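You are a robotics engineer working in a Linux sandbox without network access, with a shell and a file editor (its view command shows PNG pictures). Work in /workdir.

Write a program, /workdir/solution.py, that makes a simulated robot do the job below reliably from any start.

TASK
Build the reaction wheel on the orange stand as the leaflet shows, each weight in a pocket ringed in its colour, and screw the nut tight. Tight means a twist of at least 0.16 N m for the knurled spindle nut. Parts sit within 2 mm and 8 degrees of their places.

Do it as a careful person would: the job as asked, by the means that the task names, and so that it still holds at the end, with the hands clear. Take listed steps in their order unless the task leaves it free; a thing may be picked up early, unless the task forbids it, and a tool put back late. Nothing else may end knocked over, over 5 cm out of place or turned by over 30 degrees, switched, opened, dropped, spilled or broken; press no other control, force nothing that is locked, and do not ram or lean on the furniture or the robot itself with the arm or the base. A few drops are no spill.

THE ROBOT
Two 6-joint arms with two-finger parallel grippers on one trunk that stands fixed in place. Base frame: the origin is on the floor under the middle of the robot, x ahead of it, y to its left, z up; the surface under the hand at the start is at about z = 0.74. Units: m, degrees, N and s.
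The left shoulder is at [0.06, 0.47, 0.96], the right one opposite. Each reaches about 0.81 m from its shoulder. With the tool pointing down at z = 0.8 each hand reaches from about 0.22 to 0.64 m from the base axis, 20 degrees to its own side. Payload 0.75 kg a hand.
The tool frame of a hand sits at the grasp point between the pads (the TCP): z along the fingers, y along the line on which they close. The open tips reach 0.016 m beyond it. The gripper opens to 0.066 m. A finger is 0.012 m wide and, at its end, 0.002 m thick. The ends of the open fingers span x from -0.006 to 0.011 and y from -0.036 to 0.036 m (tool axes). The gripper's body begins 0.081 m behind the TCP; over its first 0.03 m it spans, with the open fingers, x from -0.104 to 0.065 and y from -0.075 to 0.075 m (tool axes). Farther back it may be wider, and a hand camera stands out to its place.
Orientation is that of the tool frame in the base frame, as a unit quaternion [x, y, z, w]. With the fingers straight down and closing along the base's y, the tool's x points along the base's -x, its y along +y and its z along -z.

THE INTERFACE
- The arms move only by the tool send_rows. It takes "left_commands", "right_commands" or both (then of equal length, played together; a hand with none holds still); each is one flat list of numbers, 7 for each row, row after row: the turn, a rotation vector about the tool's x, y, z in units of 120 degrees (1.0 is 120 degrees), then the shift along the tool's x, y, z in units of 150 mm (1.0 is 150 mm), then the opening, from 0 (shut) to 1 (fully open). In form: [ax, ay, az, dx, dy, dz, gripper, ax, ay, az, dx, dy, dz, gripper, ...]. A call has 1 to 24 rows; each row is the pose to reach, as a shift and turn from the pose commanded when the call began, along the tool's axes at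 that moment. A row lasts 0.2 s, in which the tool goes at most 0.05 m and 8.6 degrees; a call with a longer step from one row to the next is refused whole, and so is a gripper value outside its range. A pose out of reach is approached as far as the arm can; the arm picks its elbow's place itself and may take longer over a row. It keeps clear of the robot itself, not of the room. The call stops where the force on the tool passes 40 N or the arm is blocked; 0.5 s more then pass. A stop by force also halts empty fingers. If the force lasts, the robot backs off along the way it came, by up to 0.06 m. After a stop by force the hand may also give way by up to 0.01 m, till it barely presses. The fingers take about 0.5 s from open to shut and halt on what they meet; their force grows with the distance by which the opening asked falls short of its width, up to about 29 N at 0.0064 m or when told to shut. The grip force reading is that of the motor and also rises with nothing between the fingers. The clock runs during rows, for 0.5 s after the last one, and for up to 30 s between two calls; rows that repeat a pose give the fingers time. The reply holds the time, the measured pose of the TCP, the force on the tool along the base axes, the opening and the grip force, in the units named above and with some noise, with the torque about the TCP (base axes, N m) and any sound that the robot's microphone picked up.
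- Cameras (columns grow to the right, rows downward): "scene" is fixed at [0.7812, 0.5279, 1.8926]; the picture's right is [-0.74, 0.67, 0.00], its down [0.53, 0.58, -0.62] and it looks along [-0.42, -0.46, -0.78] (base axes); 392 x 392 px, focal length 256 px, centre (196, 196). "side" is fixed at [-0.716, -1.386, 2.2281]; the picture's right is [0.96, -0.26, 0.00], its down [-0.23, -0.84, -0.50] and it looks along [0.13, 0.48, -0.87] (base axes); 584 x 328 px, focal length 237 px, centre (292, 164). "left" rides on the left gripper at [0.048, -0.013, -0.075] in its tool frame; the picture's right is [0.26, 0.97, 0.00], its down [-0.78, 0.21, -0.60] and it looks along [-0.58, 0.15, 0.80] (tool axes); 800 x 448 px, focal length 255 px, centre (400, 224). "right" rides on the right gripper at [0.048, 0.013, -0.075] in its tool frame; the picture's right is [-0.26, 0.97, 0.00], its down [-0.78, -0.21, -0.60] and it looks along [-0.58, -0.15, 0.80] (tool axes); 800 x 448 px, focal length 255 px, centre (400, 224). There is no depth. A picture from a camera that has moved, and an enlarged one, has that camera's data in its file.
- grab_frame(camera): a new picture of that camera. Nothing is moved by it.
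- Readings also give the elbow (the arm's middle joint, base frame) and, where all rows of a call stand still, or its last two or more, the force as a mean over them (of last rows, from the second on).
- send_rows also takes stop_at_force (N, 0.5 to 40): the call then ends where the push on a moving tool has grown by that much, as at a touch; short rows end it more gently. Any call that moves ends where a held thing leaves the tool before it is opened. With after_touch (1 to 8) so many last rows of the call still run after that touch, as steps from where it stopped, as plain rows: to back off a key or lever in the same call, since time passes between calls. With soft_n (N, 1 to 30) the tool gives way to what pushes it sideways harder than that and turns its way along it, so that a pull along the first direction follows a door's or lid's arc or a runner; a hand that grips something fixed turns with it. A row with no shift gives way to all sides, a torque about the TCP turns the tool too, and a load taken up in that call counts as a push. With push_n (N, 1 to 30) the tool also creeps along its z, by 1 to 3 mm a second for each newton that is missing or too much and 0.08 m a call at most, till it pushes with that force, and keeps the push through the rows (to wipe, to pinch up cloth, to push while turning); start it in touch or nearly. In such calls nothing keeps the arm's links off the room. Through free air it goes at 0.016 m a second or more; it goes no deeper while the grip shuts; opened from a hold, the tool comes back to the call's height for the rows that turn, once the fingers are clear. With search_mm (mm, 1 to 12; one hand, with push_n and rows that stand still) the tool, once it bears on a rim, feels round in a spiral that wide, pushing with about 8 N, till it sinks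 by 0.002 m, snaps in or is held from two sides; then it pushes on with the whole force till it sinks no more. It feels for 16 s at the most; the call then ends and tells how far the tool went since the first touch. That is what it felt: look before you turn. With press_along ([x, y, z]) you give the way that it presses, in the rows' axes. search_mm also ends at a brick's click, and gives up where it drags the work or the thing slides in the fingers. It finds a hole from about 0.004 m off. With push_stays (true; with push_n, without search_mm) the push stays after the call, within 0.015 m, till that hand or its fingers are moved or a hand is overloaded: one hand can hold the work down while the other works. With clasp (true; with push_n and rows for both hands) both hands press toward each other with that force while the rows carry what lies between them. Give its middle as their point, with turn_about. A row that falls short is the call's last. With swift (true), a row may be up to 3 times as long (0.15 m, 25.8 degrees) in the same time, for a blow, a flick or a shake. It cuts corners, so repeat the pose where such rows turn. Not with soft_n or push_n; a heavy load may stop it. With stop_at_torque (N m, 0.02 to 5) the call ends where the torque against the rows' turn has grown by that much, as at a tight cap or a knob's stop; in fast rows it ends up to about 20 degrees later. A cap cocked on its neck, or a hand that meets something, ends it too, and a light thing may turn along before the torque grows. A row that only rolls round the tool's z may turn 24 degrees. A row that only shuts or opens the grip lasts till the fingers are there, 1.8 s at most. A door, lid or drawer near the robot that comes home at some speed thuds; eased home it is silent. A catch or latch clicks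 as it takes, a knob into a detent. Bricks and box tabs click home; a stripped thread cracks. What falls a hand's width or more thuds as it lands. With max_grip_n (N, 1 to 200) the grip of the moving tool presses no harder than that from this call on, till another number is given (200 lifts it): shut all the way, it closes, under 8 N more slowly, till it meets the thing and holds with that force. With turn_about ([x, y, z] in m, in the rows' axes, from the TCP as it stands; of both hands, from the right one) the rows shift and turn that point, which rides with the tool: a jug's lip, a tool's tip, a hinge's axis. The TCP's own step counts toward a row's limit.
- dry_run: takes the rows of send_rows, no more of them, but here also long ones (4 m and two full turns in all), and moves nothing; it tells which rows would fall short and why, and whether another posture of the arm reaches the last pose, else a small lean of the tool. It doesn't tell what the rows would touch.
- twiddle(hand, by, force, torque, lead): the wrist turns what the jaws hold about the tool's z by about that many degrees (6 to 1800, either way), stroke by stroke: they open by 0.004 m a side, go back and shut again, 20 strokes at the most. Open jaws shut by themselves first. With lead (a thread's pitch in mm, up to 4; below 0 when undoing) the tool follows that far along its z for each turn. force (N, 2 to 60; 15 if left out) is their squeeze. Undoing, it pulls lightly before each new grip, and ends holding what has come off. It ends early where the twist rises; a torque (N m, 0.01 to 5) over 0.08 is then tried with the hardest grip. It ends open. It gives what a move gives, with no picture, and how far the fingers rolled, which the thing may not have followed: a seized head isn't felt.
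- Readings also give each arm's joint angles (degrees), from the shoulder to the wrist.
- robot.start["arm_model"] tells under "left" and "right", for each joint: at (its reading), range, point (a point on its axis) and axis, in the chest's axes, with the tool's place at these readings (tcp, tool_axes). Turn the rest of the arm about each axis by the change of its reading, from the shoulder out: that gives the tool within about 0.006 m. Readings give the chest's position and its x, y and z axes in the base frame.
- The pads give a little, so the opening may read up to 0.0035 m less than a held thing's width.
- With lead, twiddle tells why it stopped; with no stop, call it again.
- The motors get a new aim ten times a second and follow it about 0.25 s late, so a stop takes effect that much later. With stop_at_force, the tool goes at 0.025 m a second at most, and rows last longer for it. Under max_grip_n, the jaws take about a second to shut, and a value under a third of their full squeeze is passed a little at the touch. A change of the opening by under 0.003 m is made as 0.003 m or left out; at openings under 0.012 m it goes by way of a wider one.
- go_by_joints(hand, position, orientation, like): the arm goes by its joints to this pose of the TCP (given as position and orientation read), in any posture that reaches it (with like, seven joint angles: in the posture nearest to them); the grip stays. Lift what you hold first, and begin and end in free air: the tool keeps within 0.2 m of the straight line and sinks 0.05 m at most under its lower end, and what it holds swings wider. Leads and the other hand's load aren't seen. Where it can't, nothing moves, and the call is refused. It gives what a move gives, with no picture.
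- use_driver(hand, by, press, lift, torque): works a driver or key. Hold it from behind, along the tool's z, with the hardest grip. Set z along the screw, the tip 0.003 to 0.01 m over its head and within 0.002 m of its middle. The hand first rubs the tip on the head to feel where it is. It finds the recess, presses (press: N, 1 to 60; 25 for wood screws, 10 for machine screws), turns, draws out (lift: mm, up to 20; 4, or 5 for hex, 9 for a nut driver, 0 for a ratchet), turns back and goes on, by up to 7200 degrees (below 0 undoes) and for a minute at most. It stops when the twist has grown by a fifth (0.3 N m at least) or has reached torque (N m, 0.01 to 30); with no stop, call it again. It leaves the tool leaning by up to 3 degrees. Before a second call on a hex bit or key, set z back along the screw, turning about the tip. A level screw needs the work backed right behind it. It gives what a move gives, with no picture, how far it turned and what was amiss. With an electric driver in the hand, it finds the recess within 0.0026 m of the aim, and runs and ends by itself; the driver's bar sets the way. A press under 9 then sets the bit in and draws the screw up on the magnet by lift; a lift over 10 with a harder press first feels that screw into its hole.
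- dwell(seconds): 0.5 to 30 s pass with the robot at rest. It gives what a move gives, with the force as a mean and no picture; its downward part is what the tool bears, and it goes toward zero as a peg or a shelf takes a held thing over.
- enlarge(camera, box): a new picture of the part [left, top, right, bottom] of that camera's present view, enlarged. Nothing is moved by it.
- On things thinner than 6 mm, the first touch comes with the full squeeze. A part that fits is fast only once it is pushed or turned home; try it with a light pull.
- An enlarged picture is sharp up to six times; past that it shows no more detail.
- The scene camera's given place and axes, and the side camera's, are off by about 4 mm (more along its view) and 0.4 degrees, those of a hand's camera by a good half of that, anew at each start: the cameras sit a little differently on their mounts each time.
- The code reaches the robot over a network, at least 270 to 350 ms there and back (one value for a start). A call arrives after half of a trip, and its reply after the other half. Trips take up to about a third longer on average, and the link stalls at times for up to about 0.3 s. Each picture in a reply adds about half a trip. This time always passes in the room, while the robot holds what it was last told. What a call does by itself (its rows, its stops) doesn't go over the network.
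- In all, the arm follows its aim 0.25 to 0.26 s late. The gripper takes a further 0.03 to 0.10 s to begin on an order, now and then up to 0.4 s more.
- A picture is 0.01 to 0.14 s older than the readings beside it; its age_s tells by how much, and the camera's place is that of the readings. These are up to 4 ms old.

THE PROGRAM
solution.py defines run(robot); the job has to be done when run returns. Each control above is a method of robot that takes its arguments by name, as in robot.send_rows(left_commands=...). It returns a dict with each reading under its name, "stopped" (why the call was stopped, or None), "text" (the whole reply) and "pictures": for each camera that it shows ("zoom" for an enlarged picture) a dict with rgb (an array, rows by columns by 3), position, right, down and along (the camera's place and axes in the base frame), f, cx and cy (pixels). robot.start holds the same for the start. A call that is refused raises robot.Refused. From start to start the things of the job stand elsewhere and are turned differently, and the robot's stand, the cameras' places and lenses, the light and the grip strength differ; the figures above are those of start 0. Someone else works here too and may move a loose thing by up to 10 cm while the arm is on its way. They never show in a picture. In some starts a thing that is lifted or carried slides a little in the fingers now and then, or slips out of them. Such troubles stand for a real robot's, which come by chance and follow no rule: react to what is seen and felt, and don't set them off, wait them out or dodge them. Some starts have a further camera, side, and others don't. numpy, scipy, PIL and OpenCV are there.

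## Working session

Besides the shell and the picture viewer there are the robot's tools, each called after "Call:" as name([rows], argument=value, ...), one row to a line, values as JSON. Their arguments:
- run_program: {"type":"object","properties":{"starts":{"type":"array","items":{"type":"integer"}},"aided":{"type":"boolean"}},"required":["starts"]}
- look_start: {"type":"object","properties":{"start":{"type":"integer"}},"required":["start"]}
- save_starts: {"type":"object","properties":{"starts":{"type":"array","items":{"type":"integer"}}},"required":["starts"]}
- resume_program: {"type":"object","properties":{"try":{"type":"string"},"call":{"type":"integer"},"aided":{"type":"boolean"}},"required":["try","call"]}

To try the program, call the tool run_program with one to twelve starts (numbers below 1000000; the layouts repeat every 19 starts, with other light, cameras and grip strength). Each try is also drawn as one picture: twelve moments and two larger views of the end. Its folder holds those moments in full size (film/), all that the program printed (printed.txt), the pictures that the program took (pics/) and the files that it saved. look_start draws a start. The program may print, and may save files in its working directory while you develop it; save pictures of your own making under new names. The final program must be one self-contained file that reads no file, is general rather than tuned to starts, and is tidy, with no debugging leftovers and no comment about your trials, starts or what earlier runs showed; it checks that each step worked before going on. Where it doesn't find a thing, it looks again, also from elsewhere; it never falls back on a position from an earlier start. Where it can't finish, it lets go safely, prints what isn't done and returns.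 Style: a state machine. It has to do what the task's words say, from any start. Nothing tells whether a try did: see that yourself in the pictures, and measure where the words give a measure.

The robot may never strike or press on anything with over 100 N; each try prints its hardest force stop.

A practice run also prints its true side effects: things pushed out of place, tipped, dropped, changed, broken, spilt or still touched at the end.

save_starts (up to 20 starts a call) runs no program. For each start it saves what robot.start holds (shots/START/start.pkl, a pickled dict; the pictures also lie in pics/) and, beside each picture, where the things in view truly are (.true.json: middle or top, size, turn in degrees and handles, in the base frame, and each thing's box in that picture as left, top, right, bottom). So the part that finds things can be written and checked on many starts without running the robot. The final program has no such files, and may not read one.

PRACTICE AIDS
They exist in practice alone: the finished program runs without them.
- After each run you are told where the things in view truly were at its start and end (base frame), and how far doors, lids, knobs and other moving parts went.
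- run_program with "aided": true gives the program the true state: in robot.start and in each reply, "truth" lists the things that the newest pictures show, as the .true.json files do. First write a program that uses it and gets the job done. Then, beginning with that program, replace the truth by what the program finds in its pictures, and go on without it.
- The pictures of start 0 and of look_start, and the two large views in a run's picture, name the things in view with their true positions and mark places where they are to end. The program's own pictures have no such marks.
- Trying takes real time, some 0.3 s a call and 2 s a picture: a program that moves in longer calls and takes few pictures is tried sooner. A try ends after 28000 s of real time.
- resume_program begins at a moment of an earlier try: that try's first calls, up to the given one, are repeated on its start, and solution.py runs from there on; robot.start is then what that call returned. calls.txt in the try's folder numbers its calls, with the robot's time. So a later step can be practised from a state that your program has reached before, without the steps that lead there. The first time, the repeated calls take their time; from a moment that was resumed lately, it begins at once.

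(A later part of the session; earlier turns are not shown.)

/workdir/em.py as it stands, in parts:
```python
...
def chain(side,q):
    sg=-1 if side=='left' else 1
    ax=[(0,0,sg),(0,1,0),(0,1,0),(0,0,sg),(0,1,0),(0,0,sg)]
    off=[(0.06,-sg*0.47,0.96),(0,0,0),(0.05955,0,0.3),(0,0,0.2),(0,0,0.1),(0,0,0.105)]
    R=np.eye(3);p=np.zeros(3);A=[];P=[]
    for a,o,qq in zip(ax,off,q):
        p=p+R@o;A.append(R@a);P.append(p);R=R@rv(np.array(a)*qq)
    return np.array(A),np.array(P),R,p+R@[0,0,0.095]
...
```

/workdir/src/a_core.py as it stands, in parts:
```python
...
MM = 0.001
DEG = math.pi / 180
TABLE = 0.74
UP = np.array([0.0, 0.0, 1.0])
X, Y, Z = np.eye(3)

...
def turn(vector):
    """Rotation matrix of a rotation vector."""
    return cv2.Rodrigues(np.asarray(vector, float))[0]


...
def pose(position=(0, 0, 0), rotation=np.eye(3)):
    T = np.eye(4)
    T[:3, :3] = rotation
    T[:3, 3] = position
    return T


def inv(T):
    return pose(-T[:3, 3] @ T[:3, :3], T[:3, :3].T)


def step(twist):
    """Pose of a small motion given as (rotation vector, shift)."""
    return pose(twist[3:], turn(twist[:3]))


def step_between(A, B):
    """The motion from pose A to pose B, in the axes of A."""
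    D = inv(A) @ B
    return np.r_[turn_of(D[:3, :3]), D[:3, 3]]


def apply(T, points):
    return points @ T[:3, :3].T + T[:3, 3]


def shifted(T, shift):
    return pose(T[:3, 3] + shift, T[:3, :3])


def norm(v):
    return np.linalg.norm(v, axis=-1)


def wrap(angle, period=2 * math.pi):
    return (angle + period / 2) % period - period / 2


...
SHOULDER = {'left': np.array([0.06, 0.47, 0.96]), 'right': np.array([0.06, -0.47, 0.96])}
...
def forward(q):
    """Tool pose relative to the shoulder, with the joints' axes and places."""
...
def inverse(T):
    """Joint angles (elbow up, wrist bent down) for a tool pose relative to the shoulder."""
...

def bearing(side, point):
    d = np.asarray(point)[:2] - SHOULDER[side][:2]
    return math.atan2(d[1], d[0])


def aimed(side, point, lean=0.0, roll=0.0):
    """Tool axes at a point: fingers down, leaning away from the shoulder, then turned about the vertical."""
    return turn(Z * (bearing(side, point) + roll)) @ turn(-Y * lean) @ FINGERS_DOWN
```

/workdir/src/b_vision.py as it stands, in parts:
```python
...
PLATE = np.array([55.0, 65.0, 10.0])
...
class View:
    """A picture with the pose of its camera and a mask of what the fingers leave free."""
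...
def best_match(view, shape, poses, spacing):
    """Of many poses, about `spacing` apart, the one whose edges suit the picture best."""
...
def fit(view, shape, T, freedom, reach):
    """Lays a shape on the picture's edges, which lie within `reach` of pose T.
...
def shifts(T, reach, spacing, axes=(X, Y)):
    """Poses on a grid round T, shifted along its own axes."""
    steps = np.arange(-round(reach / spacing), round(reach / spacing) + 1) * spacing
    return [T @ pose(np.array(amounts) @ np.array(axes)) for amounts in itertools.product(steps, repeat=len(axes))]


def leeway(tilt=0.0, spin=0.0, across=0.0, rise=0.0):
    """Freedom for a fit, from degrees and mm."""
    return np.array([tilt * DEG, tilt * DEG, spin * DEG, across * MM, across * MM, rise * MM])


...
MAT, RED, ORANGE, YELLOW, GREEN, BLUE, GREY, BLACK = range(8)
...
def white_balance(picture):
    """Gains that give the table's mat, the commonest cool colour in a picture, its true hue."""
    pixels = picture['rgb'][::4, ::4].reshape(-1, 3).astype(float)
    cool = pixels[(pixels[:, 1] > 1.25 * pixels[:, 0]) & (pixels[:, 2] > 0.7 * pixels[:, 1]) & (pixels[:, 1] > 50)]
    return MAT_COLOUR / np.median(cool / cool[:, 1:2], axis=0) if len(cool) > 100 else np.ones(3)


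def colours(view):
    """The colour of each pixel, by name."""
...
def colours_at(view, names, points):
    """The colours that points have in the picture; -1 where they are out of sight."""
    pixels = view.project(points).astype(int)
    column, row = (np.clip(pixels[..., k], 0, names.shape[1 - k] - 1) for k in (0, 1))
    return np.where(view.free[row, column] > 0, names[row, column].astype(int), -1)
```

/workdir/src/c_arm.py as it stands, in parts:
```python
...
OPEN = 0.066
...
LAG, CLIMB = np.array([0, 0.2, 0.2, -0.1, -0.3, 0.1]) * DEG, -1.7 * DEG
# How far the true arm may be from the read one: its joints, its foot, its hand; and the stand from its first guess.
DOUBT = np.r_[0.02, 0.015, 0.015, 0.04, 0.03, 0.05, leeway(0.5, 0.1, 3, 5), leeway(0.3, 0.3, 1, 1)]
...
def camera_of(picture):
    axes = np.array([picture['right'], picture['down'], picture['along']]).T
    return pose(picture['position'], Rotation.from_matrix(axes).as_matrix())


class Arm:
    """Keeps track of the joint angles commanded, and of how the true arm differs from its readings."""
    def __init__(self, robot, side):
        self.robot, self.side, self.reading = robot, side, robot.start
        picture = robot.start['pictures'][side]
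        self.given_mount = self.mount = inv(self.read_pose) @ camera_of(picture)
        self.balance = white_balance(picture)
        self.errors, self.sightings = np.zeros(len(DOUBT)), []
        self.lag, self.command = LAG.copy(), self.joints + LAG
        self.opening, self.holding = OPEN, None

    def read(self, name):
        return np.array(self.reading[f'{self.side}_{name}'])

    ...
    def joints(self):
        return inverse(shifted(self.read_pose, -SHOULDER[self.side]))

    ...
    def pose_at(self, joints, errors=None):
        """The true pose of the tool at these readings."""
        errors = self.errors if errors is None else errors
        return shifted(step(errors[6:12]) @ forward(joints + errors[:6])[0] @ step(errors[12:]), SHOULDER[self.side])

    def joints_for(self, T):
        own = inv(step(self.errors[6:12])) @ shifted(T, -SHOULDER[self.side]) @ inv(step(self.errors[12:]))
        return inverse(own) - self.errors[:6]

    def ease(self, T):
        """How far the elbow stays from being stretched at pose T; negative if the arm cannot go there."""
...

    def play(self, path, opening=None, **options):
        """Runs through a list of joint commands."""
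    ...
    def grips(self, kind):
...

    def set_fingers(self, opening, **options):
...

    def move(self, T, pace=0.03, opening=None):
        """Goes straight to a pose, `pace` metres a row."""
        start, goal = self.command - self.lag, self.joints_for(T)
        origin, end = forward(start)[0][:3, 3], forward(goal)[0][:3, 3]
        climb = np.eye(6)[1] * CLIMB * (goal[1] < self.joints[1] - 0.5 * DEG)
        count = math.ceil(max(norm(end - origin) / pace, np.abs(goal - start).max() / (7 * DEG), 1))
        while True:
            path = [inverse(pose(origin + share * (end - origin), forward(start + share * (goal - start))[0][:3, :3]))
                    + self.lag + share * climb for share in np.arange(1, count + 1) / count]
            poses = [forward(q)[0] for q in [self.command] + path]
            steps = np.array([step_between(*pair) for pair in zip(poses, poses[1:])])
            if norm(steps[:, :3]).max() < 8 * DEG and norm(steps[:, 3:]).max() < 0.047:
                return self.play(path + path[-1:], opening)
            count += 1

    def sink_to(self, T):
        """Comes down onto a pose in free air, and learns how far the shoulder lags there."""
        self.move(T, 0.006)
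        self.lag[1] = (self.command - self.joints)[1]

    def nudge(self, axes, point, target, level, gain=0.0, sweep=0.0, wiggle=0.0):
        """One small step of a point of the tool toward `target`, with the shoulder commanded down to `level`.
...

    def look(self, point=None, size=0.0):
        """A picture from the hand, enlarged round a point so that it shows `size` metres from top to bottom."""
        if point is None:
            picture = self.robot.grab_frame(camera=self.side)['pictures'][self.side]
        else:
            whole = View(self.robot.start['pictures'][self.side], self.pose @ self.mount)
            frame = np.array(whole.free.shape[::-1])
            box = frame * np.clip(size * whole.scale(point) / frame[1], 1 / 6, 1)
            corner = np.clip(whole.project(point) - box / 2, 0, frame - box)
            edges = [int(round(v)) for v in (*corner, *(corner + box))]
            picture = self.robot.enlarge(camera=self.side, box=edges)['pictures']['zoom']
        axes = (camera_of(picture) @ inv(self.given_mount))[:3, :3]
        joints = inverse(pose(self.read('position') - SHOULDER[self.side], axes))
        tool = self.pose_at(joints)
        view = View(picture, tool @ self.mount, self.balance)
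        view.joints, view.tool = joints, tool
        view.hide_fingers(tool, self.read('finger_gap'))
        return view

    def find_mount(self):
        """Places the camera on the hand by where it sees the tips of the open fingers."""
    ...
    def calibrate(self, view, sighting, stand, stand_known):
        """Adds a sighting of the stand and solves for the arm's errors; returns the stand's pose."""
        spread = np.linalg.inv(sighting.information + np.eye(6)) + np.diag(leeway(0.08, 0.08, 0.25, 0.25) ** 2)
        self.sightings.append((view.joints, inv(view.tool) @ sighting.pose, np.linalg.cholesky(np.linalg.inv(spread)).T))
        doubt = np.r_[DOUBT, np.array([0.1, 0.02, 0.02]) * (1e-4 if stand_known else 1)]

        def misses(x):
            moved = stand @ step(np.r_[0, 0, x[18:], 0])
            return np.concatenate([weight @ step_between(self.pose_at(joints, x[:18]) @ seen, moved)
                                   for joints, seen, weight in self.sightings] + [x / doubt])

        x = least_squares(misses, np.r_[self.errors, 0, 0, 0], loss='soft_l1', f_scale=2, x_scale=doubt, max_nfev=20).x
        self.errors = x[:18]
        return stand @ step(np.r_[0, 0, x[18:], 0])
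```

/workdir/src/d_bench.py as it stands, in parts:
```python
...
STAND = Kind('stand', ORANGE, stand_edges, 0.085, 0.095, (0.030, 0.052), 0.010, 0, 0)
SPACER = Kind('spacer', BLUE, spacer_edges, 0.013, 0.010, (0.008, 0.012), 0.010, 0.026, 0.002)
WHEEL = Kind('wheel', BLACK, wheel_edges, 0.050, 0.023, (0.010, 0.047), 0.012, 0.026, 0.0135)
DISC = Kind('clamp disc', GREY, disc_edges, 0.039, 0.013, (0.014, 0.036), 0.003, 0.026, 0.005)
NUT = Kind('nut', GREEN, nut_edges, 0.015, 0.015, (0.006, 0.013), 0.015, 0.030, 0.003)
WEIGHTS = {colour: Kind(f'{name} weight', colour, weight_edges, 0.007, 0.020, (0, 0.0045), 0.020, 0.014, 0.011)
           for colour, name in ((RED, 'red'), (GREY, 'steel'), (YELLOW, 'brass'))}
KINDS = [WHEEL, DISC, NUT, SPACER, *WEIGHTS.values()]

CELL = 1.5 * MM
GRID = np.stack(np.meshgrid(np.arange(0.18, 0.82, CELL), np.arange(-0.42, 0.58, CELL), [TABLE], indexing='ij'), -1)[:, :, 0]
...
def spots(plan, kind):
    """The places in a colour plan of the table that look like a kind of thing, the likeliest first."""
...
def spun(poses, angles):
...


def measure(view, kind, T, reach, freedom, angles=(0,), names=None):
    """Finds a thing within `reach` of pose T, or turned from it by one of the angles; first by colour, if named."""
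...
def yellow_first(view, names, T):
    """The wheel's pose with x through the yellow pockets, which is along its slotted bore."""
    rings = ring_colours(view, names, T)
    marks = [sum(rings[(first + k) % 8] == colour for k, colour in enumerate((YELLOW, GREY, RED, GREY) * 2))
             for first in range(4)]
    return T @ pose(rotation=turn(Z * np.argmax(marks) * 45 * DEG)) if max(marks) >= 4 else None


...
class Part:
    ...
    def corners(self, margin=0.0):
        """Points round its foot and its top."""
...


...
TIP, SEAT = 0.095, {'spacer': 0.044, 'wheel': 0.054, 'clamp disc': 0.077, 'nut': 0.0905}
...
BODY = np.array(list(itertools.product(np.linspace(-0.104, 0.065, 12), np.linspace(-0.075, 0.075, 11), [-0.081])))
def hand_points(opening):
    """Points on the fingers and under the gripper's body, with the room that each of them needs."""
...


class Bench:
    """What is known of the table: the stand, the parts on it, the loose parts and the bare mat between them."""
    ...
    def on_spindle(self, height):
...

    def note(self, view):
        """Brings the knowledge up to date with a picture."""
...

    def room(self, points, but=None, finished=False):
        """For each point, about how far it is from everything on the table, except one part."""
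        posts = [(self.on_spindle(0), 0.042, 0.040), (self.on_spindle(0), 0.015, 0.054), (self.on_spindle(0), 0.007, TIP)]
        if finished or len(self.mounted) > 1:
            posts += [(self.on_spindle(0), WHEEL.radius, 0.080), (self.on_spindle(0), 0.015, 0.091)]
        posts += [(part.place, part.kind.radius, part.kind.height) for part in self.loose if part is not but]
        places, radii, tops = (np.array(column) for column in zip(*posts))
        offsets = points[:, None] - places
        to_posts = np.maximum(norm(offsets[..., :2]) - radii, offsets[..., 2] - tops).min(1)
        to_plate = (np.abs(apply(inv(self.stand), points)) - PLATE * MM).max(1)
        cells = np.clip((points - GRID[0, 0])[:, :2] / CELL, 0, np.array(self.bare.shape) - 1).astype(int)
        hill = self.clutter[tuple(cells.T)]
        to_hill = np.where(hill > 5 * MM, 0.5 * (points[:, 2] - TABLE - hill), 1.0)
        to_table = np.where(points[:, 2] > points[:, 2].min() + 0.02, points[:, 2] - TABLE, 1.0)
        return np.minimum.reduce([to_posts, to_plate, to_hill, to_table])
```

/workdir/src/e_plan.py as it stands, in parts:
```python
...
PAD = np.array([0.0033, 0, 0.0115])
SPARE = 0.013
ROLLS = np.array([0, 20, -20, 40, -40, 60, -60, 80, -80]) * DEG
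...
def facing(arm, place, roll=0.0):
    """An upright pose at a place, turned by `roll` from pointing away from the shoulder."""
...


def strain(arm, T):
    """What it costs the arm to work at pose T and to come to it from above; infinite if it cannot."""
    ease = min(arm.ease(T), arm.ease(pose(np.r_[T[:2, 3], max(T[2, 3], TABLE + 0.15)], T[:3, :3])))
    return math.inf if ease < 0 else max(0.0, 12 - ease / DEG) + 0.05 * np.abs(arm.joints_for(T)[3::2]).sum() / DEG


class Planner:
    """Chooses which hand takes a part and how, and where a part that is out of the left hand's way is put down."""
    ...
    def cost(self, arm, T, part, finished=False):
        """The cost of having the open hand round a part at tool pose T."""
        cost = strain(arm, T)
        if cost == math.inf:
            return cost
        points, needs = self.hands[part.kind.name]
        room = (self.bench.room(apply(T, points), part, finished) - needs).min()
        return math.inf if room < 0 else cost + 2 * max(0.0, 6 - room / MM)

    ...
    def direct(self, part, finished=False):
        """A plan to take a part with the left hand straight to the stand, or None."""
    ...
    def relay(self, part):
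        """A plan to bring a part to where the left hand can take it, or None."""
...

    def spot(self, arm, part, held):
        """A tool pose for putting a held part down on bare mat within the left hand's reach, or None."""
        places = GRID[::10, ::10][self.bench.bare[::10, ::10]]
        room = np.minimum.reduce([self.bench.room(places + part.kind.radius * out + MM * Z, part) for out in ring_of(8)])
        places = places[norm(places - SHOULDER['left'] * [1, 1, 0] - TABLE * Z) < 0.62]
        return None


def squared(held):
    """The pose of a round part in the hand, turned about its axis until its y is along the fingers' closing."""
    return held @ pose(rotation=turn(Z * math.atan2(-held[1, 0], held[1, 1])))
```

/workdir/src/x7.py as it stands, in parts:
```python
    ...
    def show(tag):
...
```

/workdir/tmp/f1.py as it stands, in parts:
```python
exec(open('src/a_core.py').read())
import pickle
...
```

```bash
cd /workdir; python3 - <<'E'
s=open('src/e_plan.py').read()
a=s.index('    def spot(self');b=s.index('def squared')
s=s[:a]+'''    def spot(self, arm, part, held):
        """A tool pose for putting a held part down on bare mat where the left hand can take it, or None."""
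        places = GRID[::12, ::12].reshape(-1, 3)
        room = self.bench.free_round(places) - part.kind.radius
        reach = norm((places - SHOULDER['left'])[:, :2])
        costs = norm(places - part.place) + 6 * np.maximum(0, 0.04 - room) + 4 * np.maximum(0, reach - 0.56)
        usable = (room > 0.018) & (reach < 0.64) & (reach > 0.3)
        for place in places[usable][np.argsort(costs[usable])]:
            tools = [facing(arm, place, roll) @ inv(squared(held)) for roll in ROLLS[:5]]
            cost, T = min(((self.cost(arm, T, part), T) for T in tools), key=lambda option: option[0])
            if cost < 15 and self.direct(Part(part.kind, T @ held), finished=True):
                return T
        return None


'''+s[b:]
open('src/e_plan.py','w').write(s)
s=open('src/d_bench.py').read()
a=s.index('    def room(self')
s=s[:a]+'''    def cells(self, points):
        return tuple(np.clip((points - GRID[0, 0])[:, :2] / CELL, 0, np.array(self.bare.shape) - 1).astype(int).T)

    def free_round(self, places):
        """The radius of bare, empty mat round each place."""
        to_clutter = CELL * cv2.distanceTransform(self.bare.astype(np.uint8), cv2.DIST_L2, 3)[self.cells(places)]
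        to_parts = [norm((places - part.place)[:, :2]) - part.kind.radius for part in self.loose]
        return np.min([to_clutter - 0.01, norm(places - self.on_spindle(0)) - STAND.radius, *to_parts], axis=0)

    def room(self, points, but=None, finished=False):
        """For each point, about how far it is from everything on the table, except one part."""
        stack = [(0.042, 0.040), (0.015, 0.044), (0.006, TIP)] + [(WHEEL.radius, 0.080), (0.015, 0.091)] * finished
        posts = [(self.on_spindle(0), radius, top) for radius, top in stack]
        for part in self.loose + self.mounted:
            if part is not but:
                posts += [(part.place, part.kind.radius, part.kind.face), (part.place, part.kind.width / 2, part.kind.height)]
        places, radii, tops = (np.array(column) for column in zip(*posts))
        offsets = points[:, None] - places
        to_posts = np.maximum(norm(offsets[..., :2]) - radii, offsets[..., 2] - tops).min(1)
        to_plate = (np.abs(apply(inv(self.stand), points)) - PLATE * MM).max(1)
        hill = self.clutter[self.cells(points)]
        to_hill = np.where(hill > 5 * MM, 0.5 * (points[:, 2] - TABLE - hill), 1.0)
        return np.min([to_posts, to_plate, to_hill], axis=0)
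'''
open('src/d_bench.py','w').write(s)
s=open('src/e_plan.py').read()
s=s.replace('''        room = (self.bench.room(apply(T, points), part, finished) - needs).min()
''','''        room = min((self.bench.room(apply(T, points), part, finished) - needs).min(),
                   apply(T, BODY)[:, 2].min() - TABLE - 8 * MM)
''')
open('src/e_plan.py','w').write(s)

s=open('src/c_arm.py').read()
a=s.index('    def move(self');b=s.index('    def sink_to')
s=s[:a]+'''    def move(self, T, pace=0.03, opening=None):
        """Goes straight to a pose, `pace` metres a row."""
        start, goal = self.command - self.lag, self.joints_for(T)
        climb = np.eye(6)[1] * CLIMB * (goal[1] < self.joints[1] - 0.5 * DEG)
        for count in itertools.count(max(1, math.ceil(norm(T[:3, 3] - self.pose_at(start)[:3, 3]) / pace))):
            path = [q + self.lag + climb * min(1, (k + 1) / 3) for k, q in enumerate(route(start, goal, count))]
            path.append(goal + self.lag + climb)
            poses = [forward(q)[0] for q in [self.command] + path]
            steps = np.array([step_between(*pair) for pair in zip(poses, poses[1:])])
            if norm(steps[:, :3]).max() < 7.5 * DEG and norm(steps[:, 3:]).max() < 0.047:
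                return self.play(path, opening)

'''+s[b:]
s=s.replace('''    def look(self''','''    def centre(self, axes, point, target, tolerance):
        """Brings a point of the tool straight over a target, in free air."""
        level = apply(self.pose, point)[2]
        for _ in range(6):
            if norm((apply(self.pose, point) - target)[:2]) < tolerance:
                break
            self.nudge(axes, point, target, level, gain=0.6)

    def lower(self, axes, point, target):
        """Lowers a point of the tool onto a target, or till something bears it.

        Returns the level that is commanded then, and the force reading in free air.
        """
        level, pushes = apply(self.pose, point)[2], [min(self.push, 1.0)]
        for _ in range(30):
            height = apply(self.pose, point)[2]
            if height < target[2] + 0.8 * MM or self.push > np.median(pushes) + 3.5:
                break
            level -= np.clip(0.7 * (height - target[2]), 1 * MM, 3.5 * MM)
            self.nudge(axes, point, target, level, gain=0.4)
            pushes.append(self.push)
            dev.step(self, ' lower', point, target, level)  #dev
        return level, np.median(pushes)

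    def look(self''')
s=s.replace('''        doubt = np.r_[DOUBT, np.array([0.1, 0.02, 0.02]) * (1e-4 if stand_known else 1)]
''','''        doubt = np.r_[DOUBT, 0.1, 0.02, 0.02]
        if stand_known:
            doubt[9:11], doubt[18:] = 0.02, 1e-6
''')
s=s.replace("# How far the true arm may be from the read one: its joints, its foot, its hand; and the stand from its first guess.","# How far the true arm may be from the read one: in its joints, at its foot and at its hand.")
open('src/c_arm.py','w').write(s)
s=open('src/a_core.py').read()
s=s.replace('''def bearing(''','''def route(start, goal, count):
    """Joint angles that take the tool along a straight line, turning as the joints would."""
    origin, end = forward(start)[0][:3, 3], forward(goal)[0][:3, 3]
    return [inverse(pose(origin + share * (end - origin), forward(start + share * (goal - start))[0][:3, :3]))
            for share in np.arange(1, count + 1) / count]


def bearing(''')
s=s.replace('''def norm(v)''','''def raised(T, height):
    """Pose T, lifted to at least this height over the table."""
    return shifted(T, max(0.0, TABLE + height - T[2, 3]) * Z)


def tilt_of(T):
    return math.acos(min(T[2, 2], 1.0))


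def norm(v)''').replace("UP = np.array([0.0, 0.0, 1.0])\n","")
open('src/a_core.py','w').write(s)
s=open('src/e_plan.py').read()
s=s.replace("arm.ease(pose(np.r_[T[:2, 3], max(T[2, 3], TABLE + 0.15)], T[:3, :3]))","arm.ease(raised(T, 0.15))")
open('src/e_plan.py','w').write(s)
s=open('src/d_bench.py').read()
s=s.replace("enumerate((YELLOW, GREY, RED, GREY) * 2)","enumerate(RINGS)").replace("KINDS = [","RINGS = (YELLOW, GREY, RED, GREY) * 2\nKINDS = [")
open('src/d_bench.py','w').write(s)
E
cat > src/f_job.py <<'E'


# ---------------------------------------------------------------- the job

State = enum.Enum('State', 'FIND_STAND CALIBRATE SURVEY CHOOSE SEARCH APPROACH GRASP SET_DOWN MOUNT CHECK '
                           'START_NUT RUN_NUT_DOWN TIGHTEN RECOVER LEAVE DONE')

# Views of the stand for calibration: distance, lean, lean to the side, roll.
SIGHTS = [(0.26, 0, 0, 0), (0.23, 0, 15, 50), (0.21, 0, -15, -50), (0.19, 25, 0, 0), (0.18, 15, 20, 110),
          (0.18, 15, -20, -110), (0.16, 0, 0, 30), (0.15, 0, 0, 0)]
# Places to look at when surveying the table: hand, x, y, roll.
LOOKOUTS = [('right', 0.60, -0.12, 0), ('right', 0.45, -0.15, 0), ('right', 0.30, -0.15, -30), ('right', 0.35, 0.05, -20),
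            ('left', 0.35, 0.30, 20), ('left', 0.50, 0.35, 0), ('left', 0.64, 0.28, 0), ('left', 0.62, 0.08, 0)]
MORE_LOOKOUTS = [(side, x, y, roll) for roll in (0, 70, -70) for side, ys in (('left', (0.05, 0.22, 0.42)), ('right', (-0.28, -0.12, 0.05)))
                 for x in (0.3, 0.44, 0.58, 0.68) for y in ys]
FEEL = 4.0
SEATING, TIGHT = 0.12, 0.30
SETBACKS = 25


def viewpoint(arm, point, distance, lean=0, sideways=0, roll=0):
    """A tool pose from which the camera sees a point clear of the fingers, leaning more if the reach needs it."""
    for more in range(0, 51, 3):
        axes = aimed(arm.side, point, (lean + more) * DEG) @ turn(X * sideways * DEG) @ turn(Z * roll * DEG)
        T = pose(point - axes @ [0.015, 0, distance], axes)
        if arm.ease(T) > 8 * DEG:
            return T
    return None


class Job:
    """The state machine. Each state is a method of the same name, which returns the next state."""

    def __init__(self, robot):
        self.robot = robot
        self.arms = {side: Arm(robot, side) for side in SHOULDER}
        self.left, self.right = self.arms['left'], self.arms['right']
        self.bench = self.planner = self.active = self.guess = None
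        self.plan = self.held = self.pocket = self.wheel = None
        self.empty_pockets = list(range(len(RINGS)))
        self.tight = False
        self.setbacks = 0

    def run(self):
        state = State.FIND_STAND
        state = dev.begin(self, state)  #dev
        while state is not State.DONE:
            dev.state(self, state)  #dev
            try:
                state = getattr(self, state.name.lower())()
            except Slipped:
                state = self.setback('a part slipped out of the fingers', State.RECOVER)
            except (Blocked, self.robot.Refused) as reason:
                state = State.DONE if state is State.LEAVE else self.setback(f'a move was stopped: {reason}', State.RECOVER)
        print('The wheel is built and the nut is tight.' if self.tight else 'Not done: ' + ', '.join(self.undone()) + '.')

    def setback(self, reason, state):
        print(f'Setback: {reason}.')
        self.setbacks += 1
        return state if self.setbacks < SETBACKS else State.LEAVE

    def undone(self):
        """The names of the parts that are not in place yet, in the leaflet's order."""
        mounted = [part.kind for part in self.bench.mounted] if self.bench else []
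        steps = [kind for kind in (SPACER, WHEEL) if kind not in mounted] + [WEIGHTS[RINGS[k]] for k in self.empty_pockets]
        return [kind.name for kind in steps + [DISC] * (DISC not in mounted) + [NUT] * (not self.tight)]

    def wanted(self):
        """The kinds of part that may go on next."""
        undone = self.undone()
        first = next(kind for kind in KINDS if kind.name == undone[0])
        return [kind for kind in WEIGHTS.values() if kind.name in undone] if first.shape is weight_edges else [first]

    # ------------------------------------------------------------ moving and looking

    def park(self, arm):
        place = SHOULDER[arm.side] * [1, 0.8, 1] + [0.28, 0, 0.03]
        arm.move(raised(arm.pose, 0.15))
        arm.move(pose(place, aimed(arm.side, place)))

    def use(self, arm):
        """Gives the table to one arm."""
        if self.active is not arm:
            self.park(self.right if arm is self.left else self.left)
            self.active = arm
        return arm

    def travel(self, arm, T, opening=None):
        """Goes up and across to pose T or over it, as low as the things on the way allow."""
        points = hand_points(arm.opening if opening is None else max(opening, arm.opening))[0]
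        if arm.holding:
            points = np.vstack([points, Part(arm.holding, self.held).corners()])
        for height in (0.065, 0.09, 0.115, 0.14, 0.165):
            start, end = raised(arm.pose, height), raised(T, height)
            way = [start] + [arm.pose_at(q) for q in route(arm.joints_for(start), arm.joints_for(end), 16)]
            if min(self.bench.room(apply(each, points)).min() for each in way) > 0.017:
                break
        if start[2, 3] > arm.pose[2, 3] + 3 * MM:
            arm.move(start, 0.015)
        arm.move(end, opening=opening)

    def look_at(self, side, x, y, roll):
        """A picture of a place on the table from high above it; None if that is out of the arm's reach."""
        T = viewpoint(self.arms[side], np.array([x, y, TABLE]), 0.23, roll=roll)
        if T is None:
            return None
        arm = self.use(self.arms[side])
        if arm.pose[2, 3] < TABLE + 0.14:
            arm.move(raised(arm.pose, 0.15))
        arm.move(T, opening=OPEN)
        return arm.look()

    def feel_for_pose(self, arm, reach):
        """Measures the pose of the held part in the hand; False if the picture doesn't show it there."""
        kind = arm.holding
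        view = arm.look(apply(arm.pose @ self.held, kind.height / 2 * Z), 2 * kind.radius + 0.022)
        pivots = [pose(PAD, turn(Y * angle * DEG)) @ pose(-PAD) for angle in np.linspace(-4, 4, 9) * reach / MM]
        poses = [T @ pivot @ self.held for T in shifts(view.tool, reach, reach / 6, (X, Z)) for pivot in pivots]
        rough = best_match(view, kind.shape, spun(poses, (-3, 0, 3) if kind is WHEEL else (0,)), max(reach / 6, 0.6 * MM))
        freedom = leeway(8, 5, 3, 3) if kind is WHEEL else leeway(8, 0, 3, 3) * [0.1, 1, 1, 1, 0.3, 1]
        seen = fit(view, kind.shape, rough, freedom, 1.2 * MM)
        dev.held(self, view, kind, seen)  #dev
        if seen.quality > 0.55:
            self.held = inv(view.tool) @ seen.pose
        return seen.quality > 0.55

    # ------------------------------------------------------------ states: getting to know the table

    def find_stand(self):
        pictures = [self.robot.start['pictures'][camera] for camera in ('scene', 'left', 'right')]
        at_start = [View(picture, camera_of(picture), white_balance(picture)) for picture in pictures]
        from_above = (self.look_at(*lookout) for lookout in LOOKOUTS[::-1])
        for view in filter(None, itertools.chain(at_start[self.setbacks:], from_above)):
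            places = spots(colours_at(view, colours(view), GRID + STAND.face * Z), STAND)
            if places:
                self.guess = places[0]
                return State.CALIBRATE
        print('The orange stand is nowhere to be seen.')
        return State.LEAVE

    def calibrate(self):
        """Each arm views the stand from several sides, which shows how its readings err."""
        stand = None
        for arm in (self.left, self.right):
            self.use(arm).sightings, mount_found = [], False
            for sight in SIGHTS:
                middle = (self.guess if stand is None else stand[:3, 3]) + STAND.face * Z
                T = viewpoint(arm, middle, *sight)
                if T is None:
                    continue
                arm.move(T, opening=OPEN)
                mount_found = mount_found or arm.find_mount()
                view = arm.look(middle, 0.2 if len(arm.sightings) > 1 else 0.32)
                seen = self.sight_stand(view, stand, first=not arm.sightings) if mount_found else None
                if seen:
                    if stand is None:
                        yaw = wrap(math.atan2(seen.pose[1, 0], seen.pose[0, 0]), math.pi)
                        stand = pose(np.r_[seen.pose[:2, 3], TABLE], turn(Z * yaw))
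                    stand = arm.calibrate(view, seen, stand, stand_known=arm is self.right)
            dev.calibrated(arm, stand)  #dev
            if len(arm.sightings) < 5:
                return self.setback('the stand was not seen well', State.FIND_STAND)
        self.bench = Bench(stand)
        self.planner = Planner(self.bench, self.left, self.right)
        return State.SURVEY

    @staticmethod
    def sight_stand(view, stand, first):
        T = np.eye(4) if stand is None else stand
        if first:
            places = spots(colours_at(view, colours(view), GRID + STAND.face * Z), STAND)
            if not places:
                return None
            T = pose(places[0], T[:3, :3])
        angles = range(-88, 89, 4) if stand is None else range(-8, 9, 4)
        rough = measure(view, STAND, T, 0.018, leeway(4, 4, 10, 10), angles)
        seen = fit(view, stand_edges, rough.pose, leeway(4, 4, 10, 10), 2 * MM)
        dev.show('stand', view, STAND, seen)  #dev
        return seen if seen.quality > 0.65 else None

    def survey(self):
        for count, lookout in enumerate(LOOKOUTS + MORE_LOOKOUTS[:12]):
            missing = Counter(self.undone()) - Counter(part.kind.name for part in self.bench.loose)
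            if count >= len(LOOKOUTS) and not missing:
                break
            view = self.look_at(*lookout)
            if view:
                self.bench.note(view)
        dev.bench(self)  #dev
        return State.CHOOSE

    def search(self):
        """Looks for a part that is wanted next, first near where a hand was last."""
        near = self.active.pose[:2, 3]
        for lookout in sorted(MORE_LOOKOUTS, key=lambda each: norm(each[1:3] - near) + abs(each[3]) / 300):
            view = self.look_at(*lookout)
            if view:
                self.bench.note(view)
                if any(part.kind in self.wanted() for part in self.bench.loose):
                    return State.CHOOSE
        print('A part is nowhere to be seen.')
        return State.LEAVE

    # ------------------------------------------------------------ states: fetching a part

    def choose(self):
        planner, wanted = self.planner, self.wanted()
        parts = [part for part in self.bench.loose if part.kind in wanted]
        if not parts:
            return State.SEARCH
        plans = []
        if WHEEL in wanted:
            # Parts that the wheel would shut in behind the stand are moved while there is room.
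            plans = [planner.relay(part) for part in self.bench.loose
                     if part not in parts and not planner.direct(part, True) and not planner.relay(part, True)]
        plans = (list(filter(None, plans)) or list(filter(None, map(planner.direct, parts)))
                 or list(filter(None, map(planner.relay, parts))))
        if not plans:
            self.bench.loose = [part for part in self.bench.loose if part not in parts]
            return self.setback(f'no way to take the {parts[0].kind.name}', State.SEARCH)
        self.plan = min(plans, key=lambda plan: plan.cost)
        dev.plan(self.plan)  #dev
        return State.APPROACH

    def approach(self):
        """Goes over the chosen part and looks whether the table is still as it was."""
        arm, part = self.use(self.plan.arm), self.plan.part
        self.travel(arm, raised(part.pose @ inv(self.plan.held), 0.13), OPEN)
        self.bench.note(arm.look())
        for now in self.bench.loose:
            if now.kind is part.kind and norm(now.place - part.place) < 8 * MM:
                part.pose[:3, 3] = now.place
                self.bench.loose[self.bench.loose.index(now)] = part
                return State.GRASP
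        return self.setback(f'the {part.kind.name} is not where it was', State.CHOOSE)

    def grasp(self):
        arm, part, kind = self.plan.arm, self.plan.part, self.plan.part.kind
        T = part.pose @ inv(self.plan.held)
        over = (kind.height - kind.tips + 0.010) * Z
        arm.move(shifted(T, over + 0.018 * Z), opening=kind.width + SPARE)
        arm.sink_to(shifted(T, over))
        view = arm.look(part.place + kind.height / 2 * Z, 2 * kind.radius + 0.035)
        names = colours(view)
        seen = measure(view, kind, part.pose, 6 * MM, leeway(0, 5 * (kind is WHEEL), 5, 3), names=None if kind is WHEEL else names)
        dev.show('grasp', view, kind, seen, part.pose)  #dev
        self.bench.loose.remove(part)
        if seen.quality < 0.55:
            arm.move(raised(T, 0.13))
            self.bench.note(arm.look())
            return self.setback(f'the {kind.name} is not between the fingers', State.CHOOSE)
        foot = self.plan.held[:3, 3]
        arm.centre(T[:3, :3], foot, seen.pose[:3, 3], 1 * MM)
        arm.lower(T[:3, :3], foot, seen.pose[:3, 3])
        arm.set_fingers(0.0)
        if not arm.grips(kind):
            return self.setback(f'the fingers missed the {kind.name}', State.RECOVER)
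        arm.holding, self.held = kind, inv(arm.pose) @ seen.pose
        self.held = shifted(self.held if kind is WHEEL else squared(self.held), -self.held[1, 3] * Y)
        arm.move(shifted(arm.pose, 0.045 * Z), 0.012)
        if not self.feel_for_pose(arm, 3 * MM) and not self.feel_for_pose(arm, 7 * MM):
            return self.setback(f'the {kind.name} sits oddly in the fingers', State.SET_DOWN)
        return State.MOUNT if self.plan.spot is None else State.SET_DOWN

    def set_down(self):
        """Puts the held part on the table where the left hand can take it."""
        arm, kind = self.active, self.active.holding
        T = self.planner.spot(arm, Part(kind, arm.pose @ self.held), self.held)
        if T is None:
            return self.setback(f'no room to put the {kind.name} down', State.LEAVE)
        place = apply(T, self.held[:3, 3])
        self.travel(arm, shifted(T, 0.035 * Z))
        self.feel_for_pose(arm, 4 * MM)
        T = T @ pose(self.held[:3, 3]) @ inv(squared(self.held)) if False else T
        foot = self.held[:3, 3]
        arm.sink_to(pose(place + 0.012 * Z - T[:3, :3] @ foot, T[:3, :3]))
        arm.lower(T[:3, :3], foot, place - 3 * MM * Z)
        self.bench.loose.append(Part(kind, pose(np.r_[apply(arm.pose, foot)[:2], TABLE], (arm.pose @ self.held)[:3, :3])))
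        self.let_go(arm, kind.width + SPARE)
        return State.CHOOSE

    @staticmethod
    def let_go(arm, opening):
        arm.set_fingers(opening)
        arm.move(shifted(arm.pose, 0.045 * Z), 0.01)
E
```

```text
(no output)
```

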